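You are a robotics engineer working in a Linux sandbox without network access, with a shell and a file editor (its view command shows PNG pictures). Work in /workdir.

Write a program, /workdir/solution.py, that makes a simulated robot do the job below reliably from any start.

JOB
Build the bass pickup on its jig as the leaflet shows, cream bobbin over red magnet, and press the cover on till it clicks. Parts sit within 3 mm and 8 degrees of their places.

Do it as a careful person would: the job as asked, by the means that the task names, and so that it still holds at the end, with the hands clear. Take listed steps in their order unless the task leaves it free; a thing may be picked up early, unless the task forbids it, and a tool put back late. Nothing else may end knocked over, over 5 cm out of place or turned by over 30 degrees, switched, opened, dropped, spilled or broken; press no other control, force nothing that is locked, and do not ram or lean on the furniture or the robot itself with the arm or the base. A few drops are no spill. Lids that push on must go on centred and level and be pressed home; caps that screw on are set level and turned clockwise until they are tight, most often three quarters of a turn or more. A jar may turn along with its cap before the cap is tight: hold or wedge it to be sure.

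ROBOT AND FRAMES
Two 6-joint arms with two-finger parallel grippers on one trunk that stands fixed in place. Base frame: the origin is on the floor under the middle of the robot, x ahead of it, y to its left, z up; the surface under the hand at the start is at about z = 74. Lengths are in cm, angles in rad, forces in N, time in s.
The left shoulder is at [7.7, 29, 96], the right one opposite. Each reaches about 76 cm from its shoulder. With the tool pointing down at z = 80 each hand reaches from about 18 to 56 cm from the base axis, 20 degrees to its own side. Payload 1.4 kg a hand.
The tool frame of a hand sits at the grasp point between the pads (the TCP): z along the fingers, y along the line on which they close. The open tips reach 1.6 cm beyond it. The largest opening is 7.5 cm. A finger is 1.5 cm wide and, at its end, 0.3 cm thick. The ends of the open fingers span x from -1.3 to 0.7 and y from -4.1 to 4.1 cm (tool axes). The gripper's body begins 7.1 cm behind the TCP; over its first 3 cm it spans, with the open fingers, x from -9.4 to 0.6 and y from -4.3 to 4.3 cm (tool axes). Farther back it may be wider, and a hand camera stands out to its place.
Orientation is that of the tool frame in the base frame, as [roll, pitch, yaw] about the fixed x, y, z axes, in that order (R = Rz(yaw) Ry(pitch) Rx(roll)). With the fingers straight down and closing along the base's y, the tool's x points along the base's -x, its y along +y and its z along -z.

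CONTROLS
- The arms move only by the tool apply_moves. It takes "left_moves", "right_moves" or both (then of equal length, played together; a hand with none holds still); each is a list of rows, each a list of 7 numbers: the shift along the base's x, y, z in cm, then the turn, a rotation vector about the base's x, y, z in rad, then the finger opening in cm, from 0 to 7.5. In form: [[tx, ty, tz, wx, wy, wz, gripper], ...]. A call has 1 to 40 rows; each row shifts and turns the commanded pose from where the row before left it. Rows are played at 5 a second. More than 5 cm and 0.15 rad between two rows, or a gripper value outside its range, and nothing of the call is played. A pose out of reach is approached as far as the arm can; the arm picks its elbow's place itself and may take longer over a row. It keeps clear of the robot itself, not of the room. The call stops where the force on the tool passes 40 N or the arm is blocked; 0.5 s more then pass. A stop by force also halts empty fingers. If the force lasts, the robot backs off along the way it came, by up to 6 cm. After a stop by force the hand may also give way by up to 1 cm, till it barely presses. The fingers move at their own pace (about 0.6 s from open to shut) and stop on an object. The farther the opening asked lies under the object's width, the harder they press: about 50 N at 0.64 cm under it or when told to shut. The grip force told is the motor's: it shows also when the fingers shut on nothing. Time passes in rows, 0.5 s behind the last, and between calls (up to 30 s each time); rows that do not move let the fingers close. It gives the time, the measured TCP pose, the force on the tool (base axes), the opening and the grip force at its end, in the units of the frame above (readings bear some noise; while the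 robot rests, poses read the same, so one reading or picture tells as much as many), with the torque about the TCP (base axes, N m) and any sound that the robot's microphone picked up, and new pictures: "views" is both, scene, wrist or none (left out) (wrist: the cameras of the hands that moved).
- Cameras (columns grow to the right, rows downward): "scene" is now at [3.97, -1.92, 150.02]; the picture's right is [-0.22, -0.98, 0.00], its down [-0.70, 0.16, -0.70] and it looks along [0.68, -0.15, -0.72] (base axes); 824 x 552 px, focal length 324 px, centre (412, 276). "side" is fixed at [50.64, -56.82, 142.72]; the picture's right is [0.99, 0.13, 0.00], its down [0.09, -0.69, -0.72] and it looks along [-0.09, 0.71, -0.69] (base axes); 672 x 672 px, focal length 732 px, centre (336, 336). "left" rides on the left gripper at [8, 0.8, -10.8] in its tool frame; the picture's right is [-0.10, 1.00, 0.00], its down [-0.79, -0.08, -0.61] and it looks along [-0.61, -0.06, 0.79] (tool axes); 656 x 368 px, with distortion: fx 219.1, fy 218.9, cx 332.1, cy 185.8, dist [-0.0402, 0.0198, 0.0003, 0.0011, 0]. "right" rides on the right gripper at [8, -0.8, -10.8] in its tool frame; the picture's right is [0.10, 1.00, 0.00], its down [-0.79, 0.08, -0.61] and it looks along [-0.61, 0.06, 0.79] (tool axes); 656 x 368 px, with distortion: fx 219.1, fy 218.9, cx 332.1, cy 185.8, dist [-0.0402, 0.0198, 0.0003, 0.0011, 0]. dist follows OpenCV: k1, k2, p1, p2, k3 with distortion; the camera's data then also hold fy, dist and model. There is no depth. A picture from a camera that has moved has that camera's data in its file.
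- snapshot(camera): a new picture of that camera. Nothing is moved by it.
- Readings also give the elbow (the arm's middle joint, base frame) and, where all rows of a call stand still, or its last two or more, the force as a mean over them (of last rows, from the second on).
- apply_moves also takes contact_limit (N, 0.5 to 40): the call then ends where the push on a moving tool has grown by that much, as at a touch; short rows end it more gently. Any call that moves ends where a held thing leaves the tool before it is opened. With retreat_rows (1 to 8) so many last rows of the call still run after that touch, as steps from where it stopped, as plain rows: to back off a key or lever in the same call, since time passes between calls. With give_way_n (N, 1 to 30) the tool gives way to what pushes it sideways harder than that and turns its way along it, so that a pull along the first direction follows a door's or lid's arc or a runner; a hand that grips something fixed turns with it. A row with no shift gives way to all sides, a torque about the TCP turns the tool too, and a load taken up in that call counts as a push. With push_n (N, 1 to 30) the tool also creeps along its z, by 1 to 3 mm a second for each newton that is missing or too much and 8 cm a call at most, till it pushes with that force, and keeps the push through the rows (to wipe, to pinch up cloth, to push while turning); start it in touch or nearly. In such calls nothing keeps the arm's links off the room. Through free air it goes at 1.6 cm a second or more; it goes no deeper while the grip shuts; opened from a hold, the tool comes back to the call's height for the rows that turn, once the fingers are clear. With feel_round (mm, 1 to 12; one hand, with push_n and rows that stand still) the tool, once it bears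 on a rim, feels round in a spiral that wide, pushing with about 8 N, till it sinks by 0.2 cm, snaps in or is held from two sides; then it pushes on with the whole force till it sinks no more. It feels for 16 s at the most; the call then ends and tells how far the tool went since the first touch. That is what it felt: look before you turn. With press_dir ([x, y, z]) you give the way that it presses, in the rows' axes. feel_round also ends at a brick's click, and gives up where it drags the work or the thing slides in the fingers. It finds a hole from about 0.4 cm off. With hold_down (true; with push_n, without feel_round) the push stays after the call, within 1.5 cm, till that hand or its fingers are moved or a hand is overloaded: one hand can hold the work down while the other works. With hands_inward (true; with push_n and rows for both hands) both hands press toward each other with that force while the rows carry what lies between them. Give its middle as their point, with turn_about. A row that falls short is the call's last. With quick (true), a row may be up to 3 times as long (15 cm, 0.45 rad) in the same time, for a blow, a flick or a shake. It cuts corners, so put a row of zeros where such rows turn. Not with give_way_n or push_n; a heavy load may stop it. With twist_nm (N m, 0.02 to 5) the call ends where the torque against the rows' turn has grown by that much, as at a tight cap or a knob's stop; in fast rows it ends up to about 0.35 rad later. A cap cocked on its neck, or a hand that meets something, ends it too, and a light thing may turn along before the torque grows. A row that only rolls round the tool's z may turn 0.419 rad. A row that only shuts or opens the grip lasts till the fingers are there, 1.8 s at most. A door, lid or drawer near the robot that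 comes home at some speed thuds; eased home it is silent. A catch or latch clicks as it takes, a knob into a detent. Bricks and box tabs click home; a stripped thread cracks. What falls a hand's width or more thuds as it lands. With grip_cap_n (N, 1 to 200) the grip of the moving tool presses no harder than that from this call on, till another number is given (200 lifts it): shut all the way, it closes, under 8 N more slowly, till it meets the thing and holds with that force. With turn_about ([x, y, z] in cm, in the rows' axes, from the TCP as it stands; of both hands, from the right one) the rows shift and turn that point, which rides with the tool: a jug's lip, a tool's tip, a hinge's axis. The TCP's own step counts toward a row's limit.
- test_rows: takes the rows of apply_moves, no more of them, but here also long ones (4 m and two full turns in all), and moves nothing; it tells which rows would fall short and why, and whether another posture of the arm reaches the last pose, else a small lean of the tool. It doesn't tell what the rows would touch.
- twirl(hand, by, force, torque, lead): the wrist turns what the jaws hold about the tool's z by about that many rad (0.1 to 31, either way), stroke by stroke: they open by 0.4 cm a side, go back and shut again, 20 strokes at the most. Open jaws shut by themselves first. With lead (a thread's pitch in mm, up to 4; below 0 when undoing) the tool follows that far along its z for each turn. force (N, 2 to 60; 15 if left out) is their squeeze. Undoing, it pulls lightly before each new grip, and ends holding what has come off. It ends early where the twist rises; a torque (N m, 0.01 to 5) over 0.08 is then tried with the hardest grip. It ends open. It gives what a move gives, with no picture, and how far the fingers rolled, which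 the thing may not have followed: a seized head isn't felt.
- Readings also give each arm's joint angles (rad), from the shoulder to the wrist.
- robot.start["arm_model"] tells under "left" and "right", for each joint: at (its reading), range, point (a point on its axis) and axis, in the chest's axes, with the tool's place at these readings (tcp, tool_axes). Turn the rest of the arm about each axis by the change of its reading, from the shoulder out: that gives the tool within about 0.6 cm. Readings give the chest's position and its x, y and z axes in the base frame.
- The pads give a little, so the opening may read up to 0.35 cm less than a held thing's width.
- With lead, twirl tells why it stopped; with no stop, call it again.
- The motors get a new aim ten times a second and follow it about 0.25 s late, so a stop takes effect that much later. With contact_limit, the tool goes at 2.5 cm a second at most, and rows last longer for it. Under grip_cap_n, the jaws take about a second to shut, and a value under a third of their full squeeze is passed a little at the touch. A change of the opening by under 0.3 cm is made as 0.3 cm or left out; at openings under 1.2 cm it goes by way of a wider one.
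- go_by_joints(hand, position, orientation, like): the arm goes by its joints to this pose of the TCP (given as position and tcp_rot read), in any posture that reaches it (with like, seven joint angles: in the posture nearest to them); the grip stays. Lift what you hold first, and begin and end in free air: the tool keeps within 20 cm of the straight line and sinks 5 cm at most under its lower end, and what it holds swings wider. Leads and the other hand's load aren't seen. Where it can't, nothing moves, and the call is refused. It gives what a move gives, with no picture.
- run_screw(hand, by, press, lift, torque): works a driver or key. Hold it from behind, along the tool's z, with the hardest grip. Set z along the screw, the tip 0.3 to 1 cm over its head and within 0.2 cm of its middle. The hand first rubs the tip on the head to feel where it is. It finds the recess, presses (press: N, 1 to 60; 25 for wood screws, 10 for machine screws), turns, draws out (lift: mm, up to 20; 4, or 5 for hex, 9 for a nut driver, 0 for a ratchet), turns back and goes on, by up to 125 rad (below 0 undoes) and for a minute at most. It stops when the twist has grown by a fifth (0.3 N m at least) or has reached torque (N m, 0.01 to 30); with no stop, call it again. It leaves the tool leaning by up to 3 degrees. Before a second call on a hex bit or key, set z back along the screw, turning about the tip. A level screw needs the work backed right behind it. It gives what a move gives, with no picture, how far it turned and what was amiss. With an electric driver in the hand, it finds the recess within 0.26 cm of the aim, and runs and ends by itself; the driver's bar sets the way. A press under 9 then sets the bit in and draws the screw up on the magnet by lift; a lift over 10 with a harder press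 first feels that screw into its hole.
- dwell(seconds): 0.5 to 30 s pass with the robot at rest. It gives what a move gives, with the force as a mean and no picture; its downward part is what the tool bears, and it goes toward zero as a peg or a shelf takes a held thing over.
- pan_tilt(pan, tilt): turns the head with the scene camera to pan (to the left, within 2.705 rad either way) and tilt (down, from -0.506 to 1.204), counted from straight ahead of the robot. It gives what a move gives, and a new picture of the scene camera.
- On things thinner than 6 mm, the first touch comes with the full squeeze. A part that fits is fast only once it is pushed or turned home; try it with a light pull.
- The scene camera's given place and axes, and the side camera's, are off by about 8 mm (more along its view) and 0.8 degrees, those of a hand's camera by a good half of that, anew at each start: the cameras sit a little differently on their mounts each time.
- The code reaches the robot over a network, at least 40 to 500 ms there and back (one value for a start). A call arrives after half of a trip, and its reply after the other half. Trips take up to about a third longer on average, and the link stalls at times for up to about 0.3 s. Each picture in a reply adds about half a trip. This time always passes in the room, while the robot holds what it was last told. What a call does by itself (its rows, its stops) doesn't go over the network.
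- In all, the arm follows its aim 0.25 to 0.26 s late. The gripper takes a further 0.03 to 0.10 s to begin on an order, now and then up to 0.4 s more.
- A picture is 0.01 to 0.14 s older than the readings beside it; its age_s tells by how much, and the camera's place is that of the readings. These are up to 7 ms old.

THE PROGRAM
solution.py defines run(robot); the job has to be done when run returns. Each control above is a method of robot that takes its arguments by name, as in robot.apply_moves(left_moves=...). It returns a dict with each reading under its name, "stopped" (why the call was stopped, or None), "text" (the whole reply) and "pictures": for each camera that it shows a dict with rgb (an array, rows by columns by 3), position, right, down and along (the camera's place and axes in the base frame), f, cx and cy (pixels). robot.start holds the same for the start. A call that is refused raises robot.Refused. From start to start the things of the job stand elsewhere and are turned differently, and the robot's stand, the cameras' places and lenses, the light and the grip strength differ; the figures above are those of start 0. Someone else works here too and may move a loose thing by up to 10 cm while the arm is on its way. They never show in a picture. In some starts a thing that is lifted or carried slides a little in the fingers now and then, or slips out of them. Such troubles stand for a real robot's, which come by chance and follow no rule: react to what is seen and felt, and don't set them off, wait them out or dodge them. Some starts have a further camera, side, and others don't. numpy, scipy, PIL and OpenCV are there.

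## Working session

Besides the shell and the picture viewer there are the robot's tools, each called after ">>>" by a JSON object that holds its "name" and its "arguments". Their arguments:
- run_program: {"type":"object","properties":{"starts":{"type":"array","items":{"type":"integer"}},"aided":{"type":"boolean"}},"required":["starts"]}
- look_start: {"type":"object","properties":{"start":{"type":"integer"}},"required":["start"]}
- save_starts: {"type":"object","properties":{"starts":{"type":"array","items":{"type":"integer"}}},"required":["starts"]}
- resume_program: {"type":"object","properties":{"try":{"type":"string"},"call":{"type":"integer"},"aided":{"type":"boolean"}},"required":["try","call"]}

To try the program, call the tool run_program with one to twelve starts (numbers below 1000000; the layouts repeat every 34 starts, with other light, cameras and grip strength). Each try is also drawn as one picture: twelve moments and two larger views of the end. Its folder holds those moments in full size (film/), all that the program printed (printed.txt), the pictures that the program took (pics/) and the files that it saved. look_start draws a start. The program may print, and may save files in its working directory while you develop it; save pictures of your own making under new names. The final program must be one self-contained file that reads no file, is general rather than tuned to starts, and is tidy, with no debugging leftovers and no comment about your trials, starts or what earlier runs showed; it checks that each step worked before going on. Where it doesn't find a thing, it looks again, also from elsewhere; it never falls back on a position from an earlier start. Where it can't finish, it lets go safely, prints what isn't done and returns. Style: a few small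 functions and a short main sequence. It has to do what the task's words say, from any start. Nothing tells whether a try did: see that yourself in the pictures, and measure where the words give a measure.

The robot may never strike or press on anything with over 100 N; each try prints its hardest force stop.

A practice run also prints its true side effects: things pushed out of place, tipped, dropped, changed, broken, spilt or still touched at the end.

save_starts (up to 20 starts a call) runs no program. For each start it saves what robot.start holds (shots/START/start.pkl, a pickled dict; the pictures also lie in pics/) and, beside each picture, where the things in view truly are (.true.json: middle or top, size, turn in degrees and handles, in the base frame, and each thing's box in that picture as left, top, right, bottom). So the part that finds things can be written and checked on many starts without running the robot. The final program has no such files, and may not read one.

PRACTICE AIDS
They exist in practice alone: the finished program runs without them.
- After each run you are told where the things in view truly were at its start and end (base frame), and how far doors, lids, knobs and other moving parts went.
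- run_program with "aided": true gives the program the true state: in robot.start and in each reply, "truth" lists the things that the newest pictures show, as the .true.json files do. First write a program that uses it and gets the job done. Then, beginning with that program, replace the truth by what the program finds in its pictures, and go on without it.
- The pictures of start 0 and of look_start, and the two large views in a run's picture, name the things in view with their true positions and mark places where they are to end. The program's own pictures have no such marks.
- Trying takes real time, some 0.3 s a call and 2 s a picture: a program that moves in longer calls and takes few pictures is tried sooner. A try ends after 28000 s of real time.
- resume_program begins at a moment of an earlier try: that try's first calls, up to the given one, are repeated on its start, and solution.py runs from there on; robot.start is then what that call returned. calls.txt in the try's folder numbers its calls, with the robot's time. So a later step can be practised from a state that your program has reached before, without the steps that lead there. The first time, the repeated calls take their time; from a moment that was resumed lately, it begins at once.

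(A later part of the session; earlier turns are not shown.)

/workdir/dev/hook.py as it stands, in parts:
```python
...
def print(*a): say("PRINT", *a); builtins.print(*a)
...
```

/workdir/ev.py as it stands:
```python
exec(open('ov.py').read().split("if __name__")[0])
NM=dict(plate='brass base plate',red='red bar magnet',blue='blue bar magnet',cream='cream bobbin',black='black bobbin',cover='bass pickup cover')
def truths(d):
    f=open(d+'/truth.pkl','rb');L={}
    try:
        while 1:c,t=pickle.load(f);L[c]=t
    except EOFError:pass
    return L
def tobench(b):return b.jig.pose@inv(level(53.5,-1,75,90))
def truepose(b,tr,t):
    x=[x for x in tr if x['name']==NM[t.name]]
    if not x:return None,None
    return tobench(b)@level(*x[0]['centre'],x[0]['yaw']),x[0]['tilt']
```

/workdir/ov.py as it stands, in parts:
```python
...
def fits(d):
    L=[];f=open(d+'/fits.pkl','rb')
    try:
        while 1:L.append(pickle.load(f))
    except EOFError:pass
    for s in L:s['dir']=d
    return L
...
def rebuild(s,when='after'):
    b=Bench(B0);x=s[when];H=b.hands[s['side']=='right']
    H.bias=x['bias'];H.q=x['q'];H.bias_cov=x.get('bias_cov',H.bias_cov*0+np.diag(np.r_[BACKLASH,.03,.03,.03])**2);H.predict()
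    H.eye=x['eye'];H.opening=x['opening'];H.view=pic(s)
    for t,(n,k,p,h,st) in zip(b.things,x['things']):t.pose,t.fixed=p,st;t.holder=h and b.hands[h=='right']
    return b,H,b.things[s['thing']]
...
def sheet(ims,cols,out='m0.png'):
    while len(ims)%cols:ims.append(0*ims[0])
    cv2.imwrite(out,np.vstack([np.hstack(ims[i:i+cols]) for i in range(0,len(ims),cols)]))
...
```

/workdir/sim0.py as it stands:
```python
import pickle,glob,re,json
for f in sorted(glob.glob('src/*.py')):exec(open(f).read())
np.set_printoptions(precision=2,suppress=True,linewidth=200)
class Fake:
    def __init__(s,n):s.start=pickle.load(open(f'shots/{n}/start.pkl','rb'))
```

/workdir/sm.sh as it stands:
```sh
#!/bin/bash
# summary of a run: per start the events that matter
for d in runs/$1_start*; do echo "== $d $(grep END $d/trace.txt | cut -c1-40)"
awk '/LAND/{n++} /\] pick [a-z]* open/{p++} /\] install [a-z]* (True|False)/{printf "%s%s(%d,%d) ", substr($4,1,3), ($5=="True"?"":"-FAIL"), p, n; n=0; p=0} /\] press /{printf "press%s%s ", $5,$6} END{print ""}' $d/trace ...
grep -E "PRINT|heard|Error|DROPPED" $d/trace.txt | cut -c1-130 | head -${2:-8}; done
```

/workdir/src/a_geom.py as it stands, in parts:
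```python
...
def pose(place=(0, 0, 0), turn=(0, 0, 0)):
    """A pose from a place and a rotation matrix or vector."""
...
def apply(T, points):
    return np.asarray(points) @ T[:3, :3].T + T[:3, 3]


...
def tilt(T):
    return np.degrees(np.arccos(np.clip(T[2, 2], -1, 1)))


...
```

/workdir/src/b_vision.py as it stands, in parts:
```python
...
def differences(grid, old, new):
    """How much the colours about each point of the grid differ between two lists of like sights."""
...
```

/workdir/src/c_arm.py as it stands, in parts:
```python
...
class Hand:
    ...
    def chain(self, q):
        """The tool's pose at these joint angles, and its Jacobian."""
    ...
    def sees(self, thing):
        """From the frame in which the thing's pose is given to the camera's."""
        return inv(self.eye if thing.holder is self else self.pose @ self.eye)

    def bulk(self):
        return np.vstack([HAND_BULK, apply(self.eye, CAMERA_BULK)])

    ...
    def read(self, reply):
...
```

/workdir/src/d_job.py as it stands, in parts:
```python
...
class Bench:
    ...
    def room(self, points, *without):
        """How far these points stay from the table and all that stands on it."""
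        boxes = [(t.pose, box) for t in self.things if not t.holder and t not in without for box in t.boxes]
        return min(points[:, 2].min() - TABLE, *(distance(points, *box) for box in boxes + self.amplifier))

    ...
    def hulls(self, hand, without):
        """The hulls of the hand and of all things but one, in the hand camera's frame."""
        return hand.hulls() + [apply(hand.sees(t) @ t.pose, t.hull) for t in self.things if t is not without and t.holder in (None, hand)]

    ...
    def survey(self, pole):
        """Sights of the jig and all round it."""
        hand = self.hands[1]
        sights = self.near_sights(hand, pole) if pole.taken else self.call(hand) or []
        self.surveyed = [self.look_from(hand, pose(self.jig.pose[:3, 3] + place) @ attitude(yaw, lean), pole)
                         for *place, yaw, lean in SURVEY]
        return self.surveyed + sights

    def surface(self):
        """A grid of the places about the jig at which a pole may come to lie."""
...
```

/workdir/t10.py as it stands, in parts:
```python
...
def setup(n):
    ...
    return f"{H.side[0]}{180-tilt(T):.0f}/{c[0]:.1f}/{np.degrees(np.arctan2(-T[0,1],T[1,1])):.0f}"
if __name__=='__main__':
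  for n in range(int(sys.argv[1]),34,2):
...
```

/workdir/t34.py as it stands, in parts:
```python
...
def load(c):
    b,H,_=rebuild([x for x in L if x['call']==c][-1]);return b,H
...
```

>>> {"name": "run_program", "arguments": {"starts": [5,21,4,6], "aided": true}}

```text
start 5: the program ran to its end; ended at 863 s after 302 calls; force stops 0; side effects: none; picture: runs/021_start5/film.png
truly, at the start (base frame, cm): brass base plate middle [44.0, 14.2, 76.0], turned -90.0 degrees; red bar magnet middle [50.9, 14.2, 75.2], turned -90.0 degrees; cream bobbin middle [41.0, 0.1, 74.6], turned -99.0 degrees; blue bar magnet middle [55.3, 14.5, 75.2], turned -88.0 degrees; black bobbin middle [40.8, -10.3, 74.6], turned -88.0 degrees; pole piece middle [48.6, -14.1, 75.5], turned -90.0 degrees; pole piece middle [48.6, -17.9, 75.5], turned -90.0 degrees; pole piece middle [52.2, -14.1, 75.5], turned -90.0 degrees; pole piece middle [52.2, -17.9, 75.5], turned -90.0 degrees; pole piece middle [55.8, -14.1, 75.5], turned -90.0 degrees; pole piece middle [55.8, -17.9, 75.5], turned -96.0 degrees; pole piece middle [59.4, -14.1, 75.5], turned -90.0 degrees; pole piece middle [59.4, -17.9, 75.5], turned -90.0 degrees; bass pickup cover middle [61.9, 7.3, 75.0], turned -74.0 degrees; thumb nut middle [42.1, 27.9, 89.7], turned -90.0 degrees; rectifier valve middle [42.1, 32.0, 82.6], turned -90.0 degrees
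truly, at the end (base frame, cm): brass base plate middle [53.5, -1.0, 76.8], turned -90.0 degrees; red bar magnet middle [52.3, -1.1, 76.5], turned 90.0 degrees; cream bobbin middle [52.3, -1.0, 77.4], turned -90.0 degrees; blue bar magnet middle [54.6, -1.1, 76.5], turned -90.0 degrees; black bobbin middle [54.6, -1.0, 77.4], turned -90.0 degrees; pole piece middle [48.6, -14.1, 75.5], turned -90.0 degrees; pole piece middle [39.1, 0.9, 74.9], turned -170.0 degrees; pole piece middle [52.2, -14.1, 75.5], turned -90.0 degrees; pole piece middle [52.2, -17.9, 75.5], turned -90.0 degrees; pole piece middle [55.8, -14.1, 75.5], turned -90.0 degrees; pole piece middle [55.8, -17.9, 75.5], turned -96.0 degrees; pole piece middle [59.4, -14.1, 75.5], turned -90.0 degrees; pole piece middle [59.4, -17.9, 75.5], turned -90.0 degrees; bass pickup cover middle [62.8, 8.1, 75.0], turned -70.0 degrees; thumb nut middle [42.1, 27.9, 89.7], turned -90.0 degrees; valve cage middle [42.1, 38.0, 86.0], turned -90.0 degrees
truly, parts that move: amplifier tone knob turns from -135 (shut) to 135 (open) degrees: -135 at the start, -135 to -135 on the way, -135 at the end
pole: injected: the held thing left the tool; trying again
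pole: no grasp reaches it; trying again
pole: no grasp reaches it; trying again
pole: no grasp reaches it; trying again
pole: no grasp reaches it; trying again
pole: no grasp reaches it; trying again
pole: no grasp reaches it; trying again
pole: no grasp reaches it; trying again
pole: no grasp reaches it; trying again
pole: no grasp reaches it; trying again
pole: no grasp reaches it; trying again
pole: no grasp reaches it; trying again
pole: no grasp reaches it; trying again
pole: no grasp reaches it; trying again
pole: no grasp reaches it; trying again
Not done: the pole does not go into its place. Not in place: pole, pole, pole, pole, pole, pole, pole, pole, cover

start 21: the program ran to its end; ended at 1030 s after 399 calls; force stops 0; side effects: none; picture: runs/021_start21/film.png
truly, at the start (base frame, cm): brass base plate middle [44.0, 14.2, 76.0], turned -90.0 degrees; red bar magnet middle [49.3, 14.5, 74.3], turned -90.0 degrees; cream bobbin middle [44.5, 1.3, 74.6], turned -77.0 degrees; blue bar magnet middle [55.1, 14.2, 75.2], turned -90.0 degrees; black bobbin middle [34.5, -3.7, 74.6], turned -107.0 degrees; pole piece middle [48.6, -14.1, 75.5], turned -90.0 degrees; pole piece middle [48.6, -17.9, 75.5], turned -90.0 degrees; pole piece middle [52.2, -14.1, 75.5], turned -90.0 degrees; pole piece middle [52.2, -17.9, 75.5], turned -90.0 degrees; pole piece middle [55.8, -14.1, 75.5], turned -90.0 degrees; pole piece middle [55.8, -17.9, 75.5], turned -90.0 degrees; pole piece middle [59.4, -14.1, 75.5], turned -81.0 degrees; pole piece middle [59.4, -17.9, 75.5], turned -90.0 degrees; bass pickup cover middle [61.8, 17.6, 75.0], turned -91.0 degrees; thumb nut middle [42.1, 27.9, 89.7], turned -90.0 degrees; rectifier valve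 middle [42.1, 32.0, 82.6], turned -90.0 degrees
truly, at the end (base frame, cm): brass base plate middle [53.5, -1.0, 76.8], turned -90.0 degrees; red bar magnet middle [52.3, -0.9, 76.5], turned 90.0 degrees; cream bobbin middle [52.3, -1.0, 77.4], turned -90.0 degrees; blue bar magnet middle [54.5, -1.1, 76.5], turned -90.0 degrees; black bobbin middle [54.5, -1.0, 77.4], turned -90.0 degrees; pole piece middle [54.5, -0.1, 77.7], turned -89.0 degrees; pole piece middle [54.5, 1.9, 77.7], turned -90.0 degrees; pole piece middle [52.6, -14.0, 76.0], turned -90.0 degrees; pole piece middle [54.5, -2.0, 77.7], turned -90.0 degrees; pole piece middle [55.8, -14.1, 75.5], turned -90.0 degrees; pole piece middle [55.8, -17.9, 75.5], turned -90.0 degrees; pole piece middle [59.4, -14.1, 75.5], turned -81.0 degrees; pole piece middle [59.4, -17.9, 75.5], turned -90.0 degrees; bass pickup cover middle [61.8, 17.6, 75.0], turned -91.0 degrees; thumb nut middle [42.1, 27.9, 89.7], turned -90.0 degrees; valve cage middle [42.1, 38.0, 86.0], turned -90.0 degrees
truly, parts that move: amplifier tone knob turns from -135 (shut) to 135 (open) degrees: -135 at the start, -135 to -135 on the way, -135 at the end
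black: it is not where it was seen; trying again
pole: injected: the held thing left the tool; trying again
pole: it is nowhere to be seen; trying again
pole: it is not where it was seen; trying again
pole: it is not where it was seen; trying again
pole: it is not where it was seen; trying again
pole: it is not where it was seen; trying again
pole: it is not where it was seen; trying again
pole: it is not where it was seen; trying again
pole: it is not where it was seen; trying again
pole: it is not where it was seen; trying again
pole: it is not where it was seen; trying again
pole: it is not where it was seen; trying again
pole: it is not where it was seen; trying again
pole: it is not where it was seen; trying again
pole: it is not where it was seen; trying again
pole: it is not where it was seen; trying again
Not done: the pole does not go into its place. Not in place: pole, pole, pole, pole, pole, cover

start 4: the program ran to its end; ended at 959 s after 343 calls; force stops 0; side effects: none; picture: runs/021_start4/film.png
truly, at the start (base frame, cm): brass base plate middle [44.0, 14.2, 76.0], turned -90.0 degrees; red bar magnet middle [49.5, 14.2, 74.3], turned -89.0 degrees; cream bobbin middle [42.9, -0.9, 74.6], turned -109.0 degrees; blue bar magnet middle [57.3, 14.1, 74.3], turned -89.0 degrees; black bobbin middle [40.7, -15.3, 74.6], turned -54.0 degrees; pole piece middle [48.6, -14.1, 75.5], turned -90.0 degrees; pole piece middle [48.6, -17.9, 75.5], turned -90.0 degrees; pole piece middle [52.2, -14.1, 75.5], turned -90.0 degrees; pole piece middle [52.2, -17.9, 75.5], turned -90.0 degrees; pole piece middle [55.8, -14.1, 75.5], turned -90.0 degrees; pole piece middle [55.8, -17.9, 75.5], turned -90.0 degrees; pole piece middle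 [59.4, -14.1, 75.5], turned -90.0 degrees; pole piece middle [59.4, -17.9, 75.5], turned -90.0 degrees; bass pickup cover middle [64.5, 11.4, 75.0], turned -104.0 degrees; thumb nut middle [42.1, 27.9, 89.7], turned -90.0 degrees; rectifier valve middle [42.1, 32.0, 82.6], turned -90.0 degrees
truly, at the end (base frame, cm): brass base plate middle [53.5, -1.0, 76.8], turned -90.0 degrees; red bar magnet middle [52.3, -1.1, 76.5], turned 90.0 degrees; cream bobbin middle [52.3, -1.0, 77.4], turned -90.0 degrees; blue bar magnet middle [54.6, -1.0, 76.5], turned -90.0 degrees; black bobbin middle [54.6, -1.0, 77.4], turned -91.0 degrees; pole piece middle [48.6, -14.1, 75.5], turned -90.0 degrees; pole piece middle [57.6, -11.3, 74.5], turned -22.0 degrees; pole piece middle [52.2, -14.1, 75.5], turned -90.0 degrees; pole piece middle [52.2, -17.9, 75.5], turned -90.0 degrees; pole piece middle [55.8, -14.1, 75.5], turned -90.0 degrees; pole piece middle [55.8, -17.9, 75.5], turned -90.0 degrees; pole piece middle [59.4, -14.1, 75.5], turned -90.0 degrees; pole piece middle [59.4, -17.9, 75.5], turned -90.0 degrees; bass pickup cover middle [64.5, 11.4, 75.0], turned -104.0 degrees; thumb nut middle [42.1, 27.9, 89.7], turned -90.0 degrees; valve cage middle [42.1, 38.0, 86.0], turned -90.0 degrees
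truly, parts that move: amplifier tone knob turns from -135 (shut) to 135 (open) degrees: -135 at the start, -135 to -135 on the way, -135 at the end
pole: injected: the held thing left the tool; trying again
pole: it is not where it was seen; trying again
pole: no grasp reaches it; trying again
pole: no grasp reaches it; trying again
pole: no grasp reaches it; trying again
pole: no grasp reaches it; trying again
pole: no grasp reaches it; trying again
pole: no grasp reaches it; trying again
pole: no grasp reaches it; trying again
pole: no grasp reaches it; trying again
pole: no grasp reaches it; trying again
pole: no grasp reaches it; trying again
pole: no grasp reaches it; trying again
pole: no grasp reaches it; trying again
pole: stopped in row 21 (right hand): the arm was blocked; the commanded pose is now the measured one; trying again
pole: stopped in row 1 (right hand): the arm was blocked; the commanded pose is now the measured one; trying again
Not done: the pole does not go into its place. Not in place: pole, pole, pole, pole, pole, pole, pole, pole, cover

start 6: the program ran to its end; ended at 993 s after 356 calls; force stops 0; side effects: none; picture: runs/021_start6/film.png
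truly, at the start (base frame, cm): brass base plate middle [44.0, 14.2, 76.0], turned -90.0 degrees; red bar magnet middle [48.3, 13.1, 74.3], turned -86.0 degrees; cream bobbin middle [41.0, 2.4, 74.6], turned -78.0 degrees; blue bar magnet middle [57.2, 12.4, 74.3], turned -92.0 degrees; black bobbin middle [37.2, -9.6, 74.6], turned -76.0 degrees; pole piece middle [48.6, -14.1, 75.5], turned -90.0 degrees; pole piece middle [48.6, -17.9, 75.5], turned -90.0 degrees; pole piece middle [52.2, -14.1, 75.5], turned -90.0 degrees; pole piece middle [52.2, -17.9, 75.5], turned -90.0 degrees; pole piece middle [55.8, -14.1, 75.5], turned -90.0 degrees; pole piece middle [55.8, -17.9, 75.5], turned -90.0 degrees; pole piece middle [59.4, -14.1, 75.5], turned -90.0 degrees; pole piece middle [59.4, -17.9, 75.5], turned -90.0 degrees; bass pickup cover middle [62.3, 15.9, 75.0], turned -88.0 degrees; thumb nut middle [42.1, 27.9, 89.7], turned -90.0 degrees; flannel middle [35.5, -53.4, 76.0], its own corners [[32.0, -41.4, 74.2], [35.3, -52.5, 74.1], [46.6, -61.9, 75.8], [30.9, -51.8, 74.2]], 24% lying open
truly, at the end (base frame, cm): brass base plate middle [53.5, -1.0, 76.8], turned -90.0 degrees; red bar magnet middle [52.3, -1.0, 76.5], turned 90.0 degrees; cream bobbin middle [52.3, -1.0, 77.4], turned -90.0 degrees; blue bar magnet middle [54.6, -1.1, 76.5], turned -90.0 degrees; black bobbin middle [54.6, -1.0, 77.4], turned -90.0 degrees; pole piece middle [48.6, -14.1, 75.5], turned -90.0 degrees; pole piece middle [38.2, -1.0, 74.9], turned -94.0 degrees; pole piece middle [52.2, -14.1, 75.5], turned -90.0 degrees; pole piece middle [52.2, -17.9, 75.5], turned -90.0 degrees; pole piece middle [55.8, -14.1, 75.5], turned -90.0 degrees; pole piece middle [55.8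, -17.9, 75.5], turned -90.0 degrees; pole piece middle [59.4, -14.1, 75.5], turned -90.0 degrees; pole piece middle [59.4, -17.9, 75.5], turned -90.0 degrees; bass pickup cover middle [62.3, 15.9, 75.0], turned -88.0 degrees; thumb nut middle [42.1, 27.9, 89.7], turned -90.0 degrees; valve cage middle [42.1, 38.0, 86.0], turned -90.0 degrees
truly, parts that move: amplifier tone knob turns from -135 (shut) to 135 (open) degrees: -135 at the start, -135 to -135 on the way, -135 at the end
pole: injected: the held thing left the tool; trying again
pole: it is nowhere to be seen; trying again
pole: it is nowhere to be seen; trying again
pole: it is nowhere to be seen; trying again
pole: it is nowhere to be seen; trying again
pole: it is nowhere to be seen; trying again
pole: it is nowhere to be seen; trying again
pole: it is nowhere to be seen; trying again
pole: it is nowhere to be seen; trying again
pole: it is nowhere to be seen; trying again
pole: it is nowhere to be seen; trying again
pole: it is nowhere to be seen; trying again
pole: it is nowhere to be seen; trying again
pole: it is nowhere to be seen; trying again
pole: it is nowhere to be seen; trying again
Not done: the pole does not go into its place. Not in place: pole, pole, pole, pole, pole, pole, pole, pole, cover
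```

```bash
cd /workdir && ./sm.sh 021 1; for s in 5 6 21 4; do echo "== $s"; grep -A$([ $s = 4 ] && echo 14 || echo 17) DROPPED runs/021_start$s/trace.txt | grep -v "PRINT\|pick MISHAP" | cut -c1-150; done
```

```text
== runs/021_start21 [399 1030s] END cpu 94 pics {'left': 24,
pla(1,1) red(2,1) blu(2,1) cre(1,2) bla(1,4) pol(1,1) pol(1,1) pol(1,1) 
[158 407s] PRINT black: it is not where it was seen; trying again
== runs/021_start4 [343 959s] END cpu 126 pics {'left': 102
pla(1,1) red(2,2) blu(4,10) cre(1,1) bla(1,2) 
[246 665s] DROPPED pole 3 0.0
== runs/021_start5 [302 863s] END cpu 99 pics {'left': 46, 
pla(1,1) red(2,1) blu(2,2) cre(1,1) bla(1,1) 
[190 513s] DROPPED pole 10 0.0
== runs/021_start6 [356 992s] END cpu 87 pics {'left': 60, 
pla(1,1) red(2,4) blu(2,1) cre(1,1) bla(1,6) 
[216 591s] DROPPED pole 6 0.0
== 5
[190 513s] DROPPED pole 10 0.0
[197 529s]   r pole 0.34#2(0.16) [0.74/524 dh 0.06] d 3.15/24.9 OFF[-0.01 -0.    0.25  0.02 -0.21  0.  ]
[197 529s]   r pole 0.41#3(0.23)  d 7.76/91.2 at[63.37  1.56 74.37] 2 89
[197 529s] plan pole right False tilt 36 yaw 45 at [0.27 0.   0.  ] q [ 29.  77.  36.  31.  82. -11.]
[198 538s]   r pole 0.44#0 [0.72/232 dh 0.34] d 0.06/0.5 at[63.39  1.61 74.35] 1 89
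[200 542s]   r pole 0.55#0 [0.65/281 dh 0.03] d 0.09/0.5 at[63.45  1.66 74.37] 1 89
[208 565s]   r pole* 0.49#0 [0.66/275 dh 0.22] d 0.20/0.1 
[208 565s] pick pole open 0.81 corner [ 0.65 -0.   -0.04]
[215 584s]   release [0.19 0.11 0.05] [0.2  0.11 0.04] [0.06 0.06 2.49] sag [-5. -4.  5.  5. -6.  1.]
[215 584s] put_aside pole None
[222 602s]   r pole 0.28#1(0.00) [0.74/520 dh 0.06] d 16.23/168.6 OFF[-0.    0.04  0.2  -0.61 -0.47  0.  ]
[222 602s]   r pole 0.25#8(0.16)  d 7.00/118.9 at[62.38  3.32 74.47] -65 93
[222 602s] plan MISHAP no grasp reaches it
[228 622s]   r pole 0.32#1(0.13) [0.75/525 dh 0.05] d 7.09/119.4 OFF[-0.04 -0.04  0.27  0.11 -0.36  0.  ]
[228 622s]   r pole 0.29#19(0.21)  d 7.06/108.5 at[62.12  3.97 74.47] -86 92
== 6
[216 591s] DROPPED pole 6 0.0
[222 605s]   r pole 0.28#3(0.00) [0.70/525 dh 0.10] d 3.90/24.9 OFF[-0.01 -0.01  1.02  0.38  0.15 -0.  ]
[222 605s]   r pole 0.40#12(0.00)  d 0.85/2.6 OFF[ 0.51  0.65  1.14  2.93 -0.51 -0.  ]
[222 605s] plan pole right True tilt 37 yaw 25 at [0.   0.   0.35] q [32. 58. 63. 26. 91. 12.]
[223 613s]   r pole 0.59#0 [0.73/242 dh 0.12] d 0.08/0.2 OFF[ 0.57  0.66  1.09  3.02 -0.63 -0.07]
[225 617s]   r pole 0.52#0 [0.71/299 dh 0.38] d 0.06/0.1 OFF[ 0.61  0.7   1.1   3.08 -0.65 -0.07]
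[228 624s] pick pole open 0.8 corner [ 0.   -0.02  0.44]
[236 648s]   LAND [0.66/369 dh 0.04] 0.10/0.07 0.22/-0.44 0.11/0.40 0.06/-0.03 from [-0.09 -0.1   1.58] to [ 0.16  0.05  1.07  0.18 -0.54 -0.02] F2.3
[238 654s]   LAND [0.65/375 dh 0.06] 0.03/-0.03 from [-0.17 -0.13  1.53] to [ 0.01 -0.1   1.08  0.27 -0.48  0.1 ] F3.4
[243 670s]   LAND [0.66/374 dh 0.05] 0.04/-0.09 0.07/-0.00 0.13/0.26 0.04/-0.09 from [-0.3  -0.09  1.51] to [-0.07  0.04  1.09  0.21 -0.46  0.12] F3.3
[246 680s]   LAND [0.66/369 dh 0.04] 0.05/-0.21 0.07/0.09 from [-0.11  0.1   1.68] to [ 0.11  0.23  1.08  0.24 -0.52  0.28] F3.3
[252 699s]   LAND [0.66/375 dh 0.12] 0.10/0.13 0.09/-0.06 0.08/-0.03 0.14/-0.21 from [-0.27 -0.01  1.54] to [-0.15  0.08  1.08  0.34 -0.38  0.31] F4.3
[254 705s]   LAND [0.62/371 dh 0.09] 0.08/0.22 from [-0.05 -0.15  1.77] to [ 0.2  -0.09  1.07  0.11 -0.64  0.25] F6.2
[256 711s]   LAND [0.64/375 dh 0.06] 0.05/0.04 from [-0.15 -0.01  1.61] to [ 0.06 -0.04  1.07  0.37 -0.42 -0.11] F4.4
[261 727s]   LAND [0.63/371 dh 0.10] 0.06/-0.09 0.17/-0.26 0.13/0.23 0.11/0.00 from [ 0.12 -0.28  1.61] to [ 0.3  -0.19  1.06  0.21 -0.52  0.28] F3.3
[269 746s]   release [ 0.02  0.03 -0.  ] [ 0.01  0.04 -0.  ] [0.33 0.38 3.12] sag [  0.  -8. -17.  18.  -2.   7.]
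[269 746s] put_aside pole None
== 21
[276 693s] DROPPED pole 0 0.0
[282 706s]   r pole 0.31#3(0.22) [0.63/567 dh 0.09] d 11.30/25.3 OFF[-0.1   0.02  0.89 -0.32 -1.18 -0.  ]
[282 706s]   r pole 0.00#0  d 0.00/0.0 OFF[-0.1   0.02  0.89 -0.32 -1.18 -0.  ]
[288 722s]   r pole 0.30#3(0.19) [0.64/557 dh 0.05] d 0.03/0.6 OFF[-0.09 -0.    0.9   0.24 -1.08 -0.  ]
[288 722s]   r pole 0.28#26(0.00)  d 10.76/1.7 at[ 51.6  -14.13  74.94] 25 3
[288 722s] plan pole right True tilt 33 yaw 25 at [0.   0.   0.35] q [ 20.  42. 101.   1.  90.  -7.]
[289 729s]   r pole 0.23#0 [0.62/517 dh 0.11] d 0.26/0.0 at[ 51.43 -13.94  74.93] 25 3
[291 733s]   r pole 0.17#0 [0.63/518 dh 0.15] d 0.00/0.0 at[ 51.43 -13.94  74.93] 25 3
[298 748s]   r pole 0.28#3(0.19) [0.65/570 dh 0.04] d 10.60/1.9 OFF[-0.09  0.    0.89 -0.25 -1.02  0.  ]
[298 748s]   r pole 0.31#2(0.16)  d 10.74/1.4 at[ 51.54 -14.12  74.99] 25 2
[298 748s] plan pole right True tilt 32 yaw 25 at [0.   0.   0.35] q [ 20.  42. 101.   2.  90.  -7.]
[299 755s]   r pole 0.21#0 [0.63/516 dh 0.12] d 0.00/0.0 at[ 51.54 -14.12  74.99] 25 2
== 4
[246 665s] DROPPED pole 3 0.0
[252 678s]   r pole 0.27#1(0.00) [0.66/524 dh 0.29] d 11.99/24.2 OFF[-0.04  0.04  0.12 -0.84  0.1  -0.  ]
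[252 678s]   r pole 0.38#7(0.18)  d 13.88/96.9 at[ 58.46 -10.1   74.49] 64 89
[252 678s] plan pole right False tilt 26 yaw 68 at [ 0.27  0.   -0.  ] q [ 17.  78.  30.  62.  71. -48.]
[253 688s]   r pole 0.31#0 [0.10/496 0.58/489 dh 1.80] d 0.06/0.1 at[ 58.4  -10.09  74.5 ] 64 89
[257 698s]   r pole 0.15#0 [0.13/333 0.19/328 dh 0.00] d 0.00/0.0 at[ 58.4  -10.09  74.5 ] 64 89
[264 712s]   r pole 0.28#1(0.00) [0.66/534 dh 0.21] d 13.83/97.2 OFF[0.02 0.06 0.05 0.18 0.6  0.  ]
[264 712s]   r pole 0.37#6(0.20)  d 14.01/97.7 at[ 58.88 -10.17  74.48] 72 90
[264 712s] plan MISHAP no grasp reaches it
[270 731s]   r pole 0.27#1(0.00) [0.66/529 dh 0.19] d 14.00/96.9 OFF[ 0.02  0.05  0.02 -0.85  0.66  0.  ]
```

```bash
cd /workdir && python3 t32.py 021:4 236 258; grep '!' runs/021_start4/trace.txt | cut -c1-300; cat > t41.py <<'E'
exec(open('ev.py').read())
run,st=sys.argv[1].split(':');d=f'runs/{run}_start{st}';lo,hi=int(sys.argv[2]),int(sys.argv[3])
for x in fits(d):
    if lo<=x['call']<=hi and x['thing']==0:
        a=x['after'];b,H,t=rebuild(x);print(x['call'],x['side'][0],'q',np.degrees(a['q']).round(),'bias',(a['bias'][:6]*1e3).round(),'at',(inv(tobench(b))@H.pose)[:3,3],'tilt',round(180-tilt(H.pose)),'room',round(b.room(apply(H.pose,H.bulk())),1))
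E
python3 t41.py 021:4 238 272;  python3 t41.py 021:4 325 345
```

```text
239 [0.82 0.24 0.75] q [ 13.5  35.  109.    5.7  83.6  -8.4] c-q [ -3.  14.   7.  -8. -11.  -9.] sag [  1.  -5. -13.   7.  -4.  -1.] [ 1 -1 -1  1  1  1] bias 
240 [-0.02  0.08  0.09] q [ 13.8  35.  110.3   5.8  84.2  -8.3] c-q [ -5.  17.  -1.  -4. -14. -11.] sag [ -0.  -2. -16.  11.  -6.  -3.] [ 1 -1 -1  1  1  1] bias 
242 [ 0.05 -0.02 -0.02] q [ 13.7  37.3 110.4   3.6  84.2  -8.6] c-q [ -5.  15.   2.  -6. -15.  -8.] sag [ -0.  -3. -14.  10.  -6.  -0.] [ 1 -1 -1  1  1  1] bias 
254 [-1.72 -0.24  0.91] q [ 16.8  70.7  40.5  62.9  70.  -47.9] c-q [ -3.  54. -34. -67.   6.  -9.] sag [  1.  21. -38. -14.  10.  -1.] [ 1 -1 -1  1  1  1] bias 
255 [ 0.58 -0.06  0.35] q [ 16.8  73.9  35.8  60.2  71.8 -47.9] c-q [ -3.  22.  24. -45.  -9.  -9.] sag [  1.   7. -14. -26.   1.  -1.] [ 1 -1 -1  1  1  1] bias 
256 [0.59 0.09 0.05] q [ 16.9  72.4  39.8  56.9  71.5 -48.1] c-q [ -4.  36. -22.  -0. -13.  -6.] sag [  1.  16. -34.  -2.  -4.   1.] [ 1 -1 -1  1  1  1] bias 
[337 947s]   ! apply_moves stopped in row 21 (right hand): the arm was blocked; the commanded pose is now the measured one stopped in row 21 (right hand): the arm was blocked; the commanded pose is now the measured one
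[341 954s]   ! apply_moves stopped in row 1 (right hand): the arm was blocked; the commanded pose is now the measured one stopped in row 1 (right hand): the arm was blocked; the commanded pose is now the measured one
238 r q [ 15.  32. 108.  10.  85.  -8.] bias [  4.  18. -46. -73. -10. -12.] at [ 48.51 -17.22  81.78] tilt 36 room 8.8
241 r q [ 14.  35. 110.   6.  84.  -8.] bias [  3.  17. -45. -75. -11. -11.] at [ 48.1  -18.    79.05] tilt 35 room 7.0
244 r q [ 14.  34. 108.   9.  84.  -9.] bias [  3.  18. -45. -74. -11. -11.] at [ 48.6  -17.95  80.36] tilt 36 room 8.2
248 r q [ 14.  65.  36.  76.  62. -72.] bias [  4.  23. -40. -80. -13.  -7.] at [ 53.38 -12.89  84.54] tilt 30 room 11.3
250 r q [24. 58. 37. 76. 88. -5.] bias [ -3.  26. -37. -84. -15.  -9.] at [49.75 -9.35 89.23] tilt 15 room 17.5
252 r q [ 31.  54.  50.  74. 103.  60.] bias [ -8.  25. -39. -86. -12. -16.] at [45.97 -5.01 87.19] tilt 15 room 15.5
253 r q [ 17.  79.  15.  72.  71. -47.] bias [ -0.   4. -38. -96. -19. -14.] at [ 59.16 -10.27  83.45] tilt 30 room 10.2
257 r q [ 17.  72.  40.  57.  72. -48.] bias [ -0.   4. -38. -96. -19. -14.] at [ 57.6  -11.37  77.56] tilt 27 room 5.0
260 r q [ 15.  62.  46.  70.  63. -72.] bias [  1.  12. -23. -77. -17. -10.] at [ 52.93 -13.05  83.07] tilt 29 room 10.0
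262 r q [24. 57. 39. 73. 89. -5.] bias [ -0.  13. -18. -85. -17.  -8.] at [50.19 -8.99 89.34] tilt 16 room 17.4
264 r q [ 31.  54.  50.  72. 103.  60.] bias [ -2.  12. -22. -85. -15.  -9.] at [46.67 -4.53 87.28] tilt 15 room 15.4
266 r q [ 15.  62.  41.  73.  62. -72.] bias [  7.  14. -24. -80. -17.  -6.] at [ 53.69 -12.47  84.69] tilt 30 room 11.4
268 r q [25. 57. 40. 73. 89. -5.] bias [  2.  16. -22. -85. -16.  -6.] at [50.2  -9.02 88.99] tilt 15 room 17.1
270 r q [ 31.  54.  51.  72. 103.  61.] bias [  0.  17. -27. -84. -14.  -7.] at [46.56 -4.47 86.91] tilt 15 room 15.1
272 r q [ 15.  62.  41.  72.  62. -72.] bias [  8.  17. -28. -78. -16.  -6.] at [ 53.76 -12.32  84.77] tilt 30 room 11.4
326 r q [ 15.  62.  41.  72.  62. -72.] bias [ 11.  21. -47. -66. -16.  -1.] at [ 53.83 -12.44  84.93] tilt 30 room 11.6
328 r q [24. 58. 38. 74. 89. -5.] bias [  6.  23. -45. -70. -15.  -2.] at [50.14 -9.15 89.16] tilt 15 room 17.3
330 r q [ 31.  53.  51.  72. 103.  60.] bias [  5.  23. -48. -69. -14.  -4.] at [46.4  -4.64 86.86] tilt 15 room 15.0
332 r q [ 15.  61.  43.  71.  62. -72.] bias [ 11.  21. -48. -65. -17.  -1.] at [ 53.59 -12.47  84.65] tilt 30 room 11.3
334 r q [24. 58. 37. 75. 89. -5.] bias [  6.  24. -46. -69. -15.  -3.] at [50.33 -9.09 89.49] tilt 16 room 17.6
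336 r q [ 31.  54.  51.  72. 103.  61.] bias [  4.  23. -48. -69. -14.  -3.] at [46.42 -4.66 86.78] tilt 15 room 15.0
339 r q [ 14.  78.  22.  75.  59. -66.] bias [  4.  23. -48. -69. -14.  -3.] at [ 56.2  -12.05  79.73] tilt 34 room 5.7
```

```bash
cd /workdir && cat > t42.py <<'E'
# pole estimate vs truth
exec(open('ev.py').read())
run,st=sys.argv[1].split(':');d=f'runs/{run}_start{st}';lo,hi=int(sys.argv[2]),int(sys.argv[3]);TR=truths(d)
for x in fits(d):
    if lo<=x['call']<=hi and x['thing'] and x['call'] in TR:
        b,H,t=rebuild(x)
        if t.kind!='pole':continue
        T=inv(tobench(b))@(H.pose@t.pose if t.holder else t.pose);P=[p for p in TR[x['call']] if 'pole' in p['name']]
        p=min(P,key=lambda p:norm(p['centre']-T[:3,3]))
        print(x['call'],'*' if t.holder else ' ',p['centre'],'tilt',p['tilt'],'err',T[:3,3]-p['centre'],'axis',T[:3,2])
E
python3 t42.py 021:6 220 275; python3 t42.py 021:4 250 272;  python3 - <<'E'
exec(open('/workdir/t10.py').read().split("if __name__")[0].replace("sim0.py","/workdir/sim0.py")) if __import__('os').chdir('/workdir') is None else 0
b=setup(4);H=b.hands[1]
for e in range(0,70,5):
    q=np.radians([0,60,e,0,90,0]);T,J=H.chain(q);T0=np.eye(4)
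    for pt,ax,an in list(zip(H.points,H.axes,q-H.zero))[:3]:
        R=cv2.Rodrigues(ax*an)[0];T0=T0@pose(pt-R@pt,R)
        if np.allclose(pt,H.points[0]):sh=apply(T0,H.points[1])
    print(e,round(norm(apply(T0,H.points[3])-sh),2),end='; ')
E
```

```text
222   [55.0, 2.5, 78.9] tilt 0 err [-0.39 -0.63 -0.13] axis [ 0.   -0.01  1.  ]
222   [55.0, 2.5, 78.9] tilt 0 err [ 0.14  0.03 -0.01] axis [-0.01 -0.05  1.  ]
223   [55.0, 2.5, 78.9] tilt 0 err [ 0.19  0.05 -0.06] axis [-0.01 -0.05  1.  ]
225   [55.0, 2.5, 78.9] tilt 0 err [ 0.23  0.08 -0.05] axis [-0.01 -0.05  1.  ]
228 * [55.0, 2.5, 81.3] tilt 2 err [ 0.19  0.07 -0.17] axis [-0.01 -0.06  1.  ]
229 * [54.7, 1.8, 81.5] tilt 2 err [ 0.23  0.02 -0.12] axis [ 0.   -0.02  1.  ]
231 * [54.0, 1.9, 79.4] tilt 3 err [ 0.26  0.06 -0.08] axis [-0.  0.  1.]
232 * [54.4, 1.8, 79.5] tilt 3 err [ 0.2   0.03 -0.05] axis [-0.  0.  1.]
233 * [54.0, 1.7, 79.0] tilt 3 err [ 0.26  0.06 -0.08] axis [0. 0. 1.]
234 * [54.4, 1.8, 79.9] tilt 3 err [ 0.2   0.08 -0.11] axis [-0.   -0.01  1.  ]
235 * [54.3, 1.7, 79.4] tilt 3 err [ 0.23  0.1  -0.05] axis [0. 0. 1.]
237 * [54.2, 1.7, 79.4] tilt 3 err [ 0.25  0.07 -0.11] axis [-0. -0.  1.]
239 * [54.1, 1.6, 79.3] tilt 3 err [ 0.23  0.12 -0.05] axis [0.   0.01 1.  ]
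240 * [54.2, 1.7, 79.5] tilt 3 err [ 0.24  0.14 -0.07] axis [-0.01 -0.    1.  ]
241 * [54.2, 1.6, 79.7] tilt 3 err [ 0.25  0.13 -0.11] axis [-0. -0.  1.]
242 * [54.1, 1.7, 79.4] tilt 4 err [ 0.23  0.11 -0.13] axis [0. 0. 1.]
244 * [54.2, 1.9, 79.2] tilt 3 err [ 0.25  0.11 -0.07] axis [0. 0. 1.]
245 * [54.3, 1.9, 79.5] tilt 3 err [ 0.21  0.1  -0.05] axis [-0. -0.  1.]
247 * [54.0, 1.7, 79.3] tilt 4 err [ 0.26  0.07 -0.04] axis [ 0. -0.  1.]
248 * [54.2, 1.6, 79.6] tilt 3 err [ 0.27  0.13 -0.11] axis [-0. -0.  1.]
249 * [54.1, 1.5, 79.4] tilt 4 err [ 0.28  0.13 -0.07] axis [-0.  0.  1.]
250 * [54.1, 1.5, 79.4] tilt 4 err [ 0.3   0.1  -0.07] axis [-0.  0.  1.]
251 * [54.1, 1.8, 79.3] tilt 4 err [0.26 0.1  0.  ] axis [-0. -0.  1.]
253 * [54.3, 1.7, 79.6] tilt 4 err [ 0.27  0.05 -0.06] axis [-0.  0.  1.]
255 * [54.2, 1.8, 79.5] tilt 4 err [ 0.27  0.09 -0.12] axis [ 0. -0.  1.]
257 * [54.4, 1.4, 79.3] tilt 4 err [ 0.25  0.13 -0.09] axis [0.   0.01 1.  ]
258 * [54.3, 1.4, 79.2] tilt 4 err [ 0.25  0.14 -0.07] axis [-0.  0.  1.]
259 * [54.5, 1.7, 79.7] tilt 4 err [ 0.22  0.1  -0.13] axis [ 0.   -0.01  1.  ]
260 * [54.5, 1.5, 79.5] tilt 4 err [ 0.25  0.12 -0.12] axis [-0.  0.  1.]
252   [57.2, -11.3, 74.5] tilt 90 err [-2.57 13.22  3.37] axis [0.   0.01 1.  ]
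252   [57.2, -11.3, 74.5] tilt 90 err [-0.04 -0.   -0.01] axis [0.37 0.93 0.01]
253   [57.2, -11.3, 74.5] tilt 90 err [-0.1   0.01 -0.  ] axis [0.37 0.93 0.01]
257   [57.3, -11.3, 74.5] tilt 90 err [-0.2   0.01 -0.  ] axis [0.37 0.93 0.01]
264   [57.6, -11.3, 74.5] tilt 90 err [-2.91 13.23  3.3 ] axis [ 0.01 -0.    1.  ]
264   [57.6, -11.3, 74.5] tilt 90 err [-0.02 -0.07 -0.02] axis [0.36 0.93 0.01]
270   [57.6, -11.3, 74.5] tilt 90 err [-2.9  13.22  3.27] axis [0.01 0.01 1.  ]
270   [57.6, -11.3, 74.5] tilt 90 err [-0.02 -0.07 -0.02] axis [ 0.4   0.92 -0.  ]
0 51.26; 5 51.48; 10 51.6; 15 51.63; 20 51.55; 25 51.38; 30 51.11; 35 50.75; 40 50.28; 45 49.72; 50 49.07; 55 48.32; 60 47.49; 65 46.56; 
```

```bash
cd /workdir && cat > t43.py <<'E'
# replay the pole search: t43.py run:start [show calls]
exec(open('ev.py').read())
def surveys(d):
    f=open(d+'/survey.pkl','rb');S=[]
    try:
        while 1:S.append(pickle.load(f))
    except EOFError:pass
    return S
def sights_of(L,s):
    X=[x for x in L if x['call']<=s['call'] and x['thing']==0][-s['n']:];out=[]
    X=X[-3:]+X[:-3]
    for x in X:
        b,H,_=rebuild(x);b.tray.fixed=True;p=b.poles[s['pole']];out.append((H.view,H.sees(p),b.hulls(H,p)))
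    return b,out
def cases(d):
    L=fits(d);S=surveys(d);TR=truths(d);ref={}
    for i,s in enumerate(S):
        k=s['pole']
        if k not in ref:
            ref[k]=S[i-1] if i else s
            if not i:continue
        b0,old=sights_of(L,ref[k]);b,new=sights_of(L,s);p=b.poles[k];p.before=b0.poles[k].pose,old[:3];p.taken=True
        t0=[x['centre'] for x in TR[ref[k]['call']] if 'pole' in x['name']]
        t=[x for x in TR[s['call']] if 'pole' in x['name']]
        t=max(t,key=lambda x:min(norm(np.subtract(x['centre'],y)) for y in t0)+.01*(norm(apply(tobench(b),x['centre'])-p.before[0][:3,3])<.3))
        yield s,b,p,new,t
if __name__=='__main__':
  ims=[]
  for a in sys.argv[1:]:
    if not a.isdigit():d='runs/'+a.replace(':','_start');continue
    for s,b,p,new,t in cases(d):
        if s['call']!=int(a):continue
        g=b.surface();D=differences(g,p.before[1],new);print(a,t['centre'],D.max())
        im=cv2.resize(np.uint8(np.clip(D*1000,0,255))[::-1,::-1],(368,368));im=np.dstack([im]*3)
        at=np.unravel_index(norm(g[...,:2]-apply(tobench(b),t['centre'])[:2],axis=-1).argmin(),D.shape)
        cv2.circle(im,(int((len(D)-at[1])*368/len(D)),int((len(D)-at[0])*368/len(D))),12,(0,255,0))
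        ims.append(np.hstack([im]+[np.uint8(np.clip(v.image,0,255))[:,130:530,::-1] for v,_,_ in new[:3]]))
        break
  sheet(ims,1)
E
python3 t43.py 021:5 222 021:6 276 021:21 282
```

```text
222 [39.1, 0.9, 74.9] 0.23243125893525426
276 [38.2, -1.0, 74.9] 0.18384505024042208
282 [52.6, -14.0, 76.0] 0.11079061177213226
```

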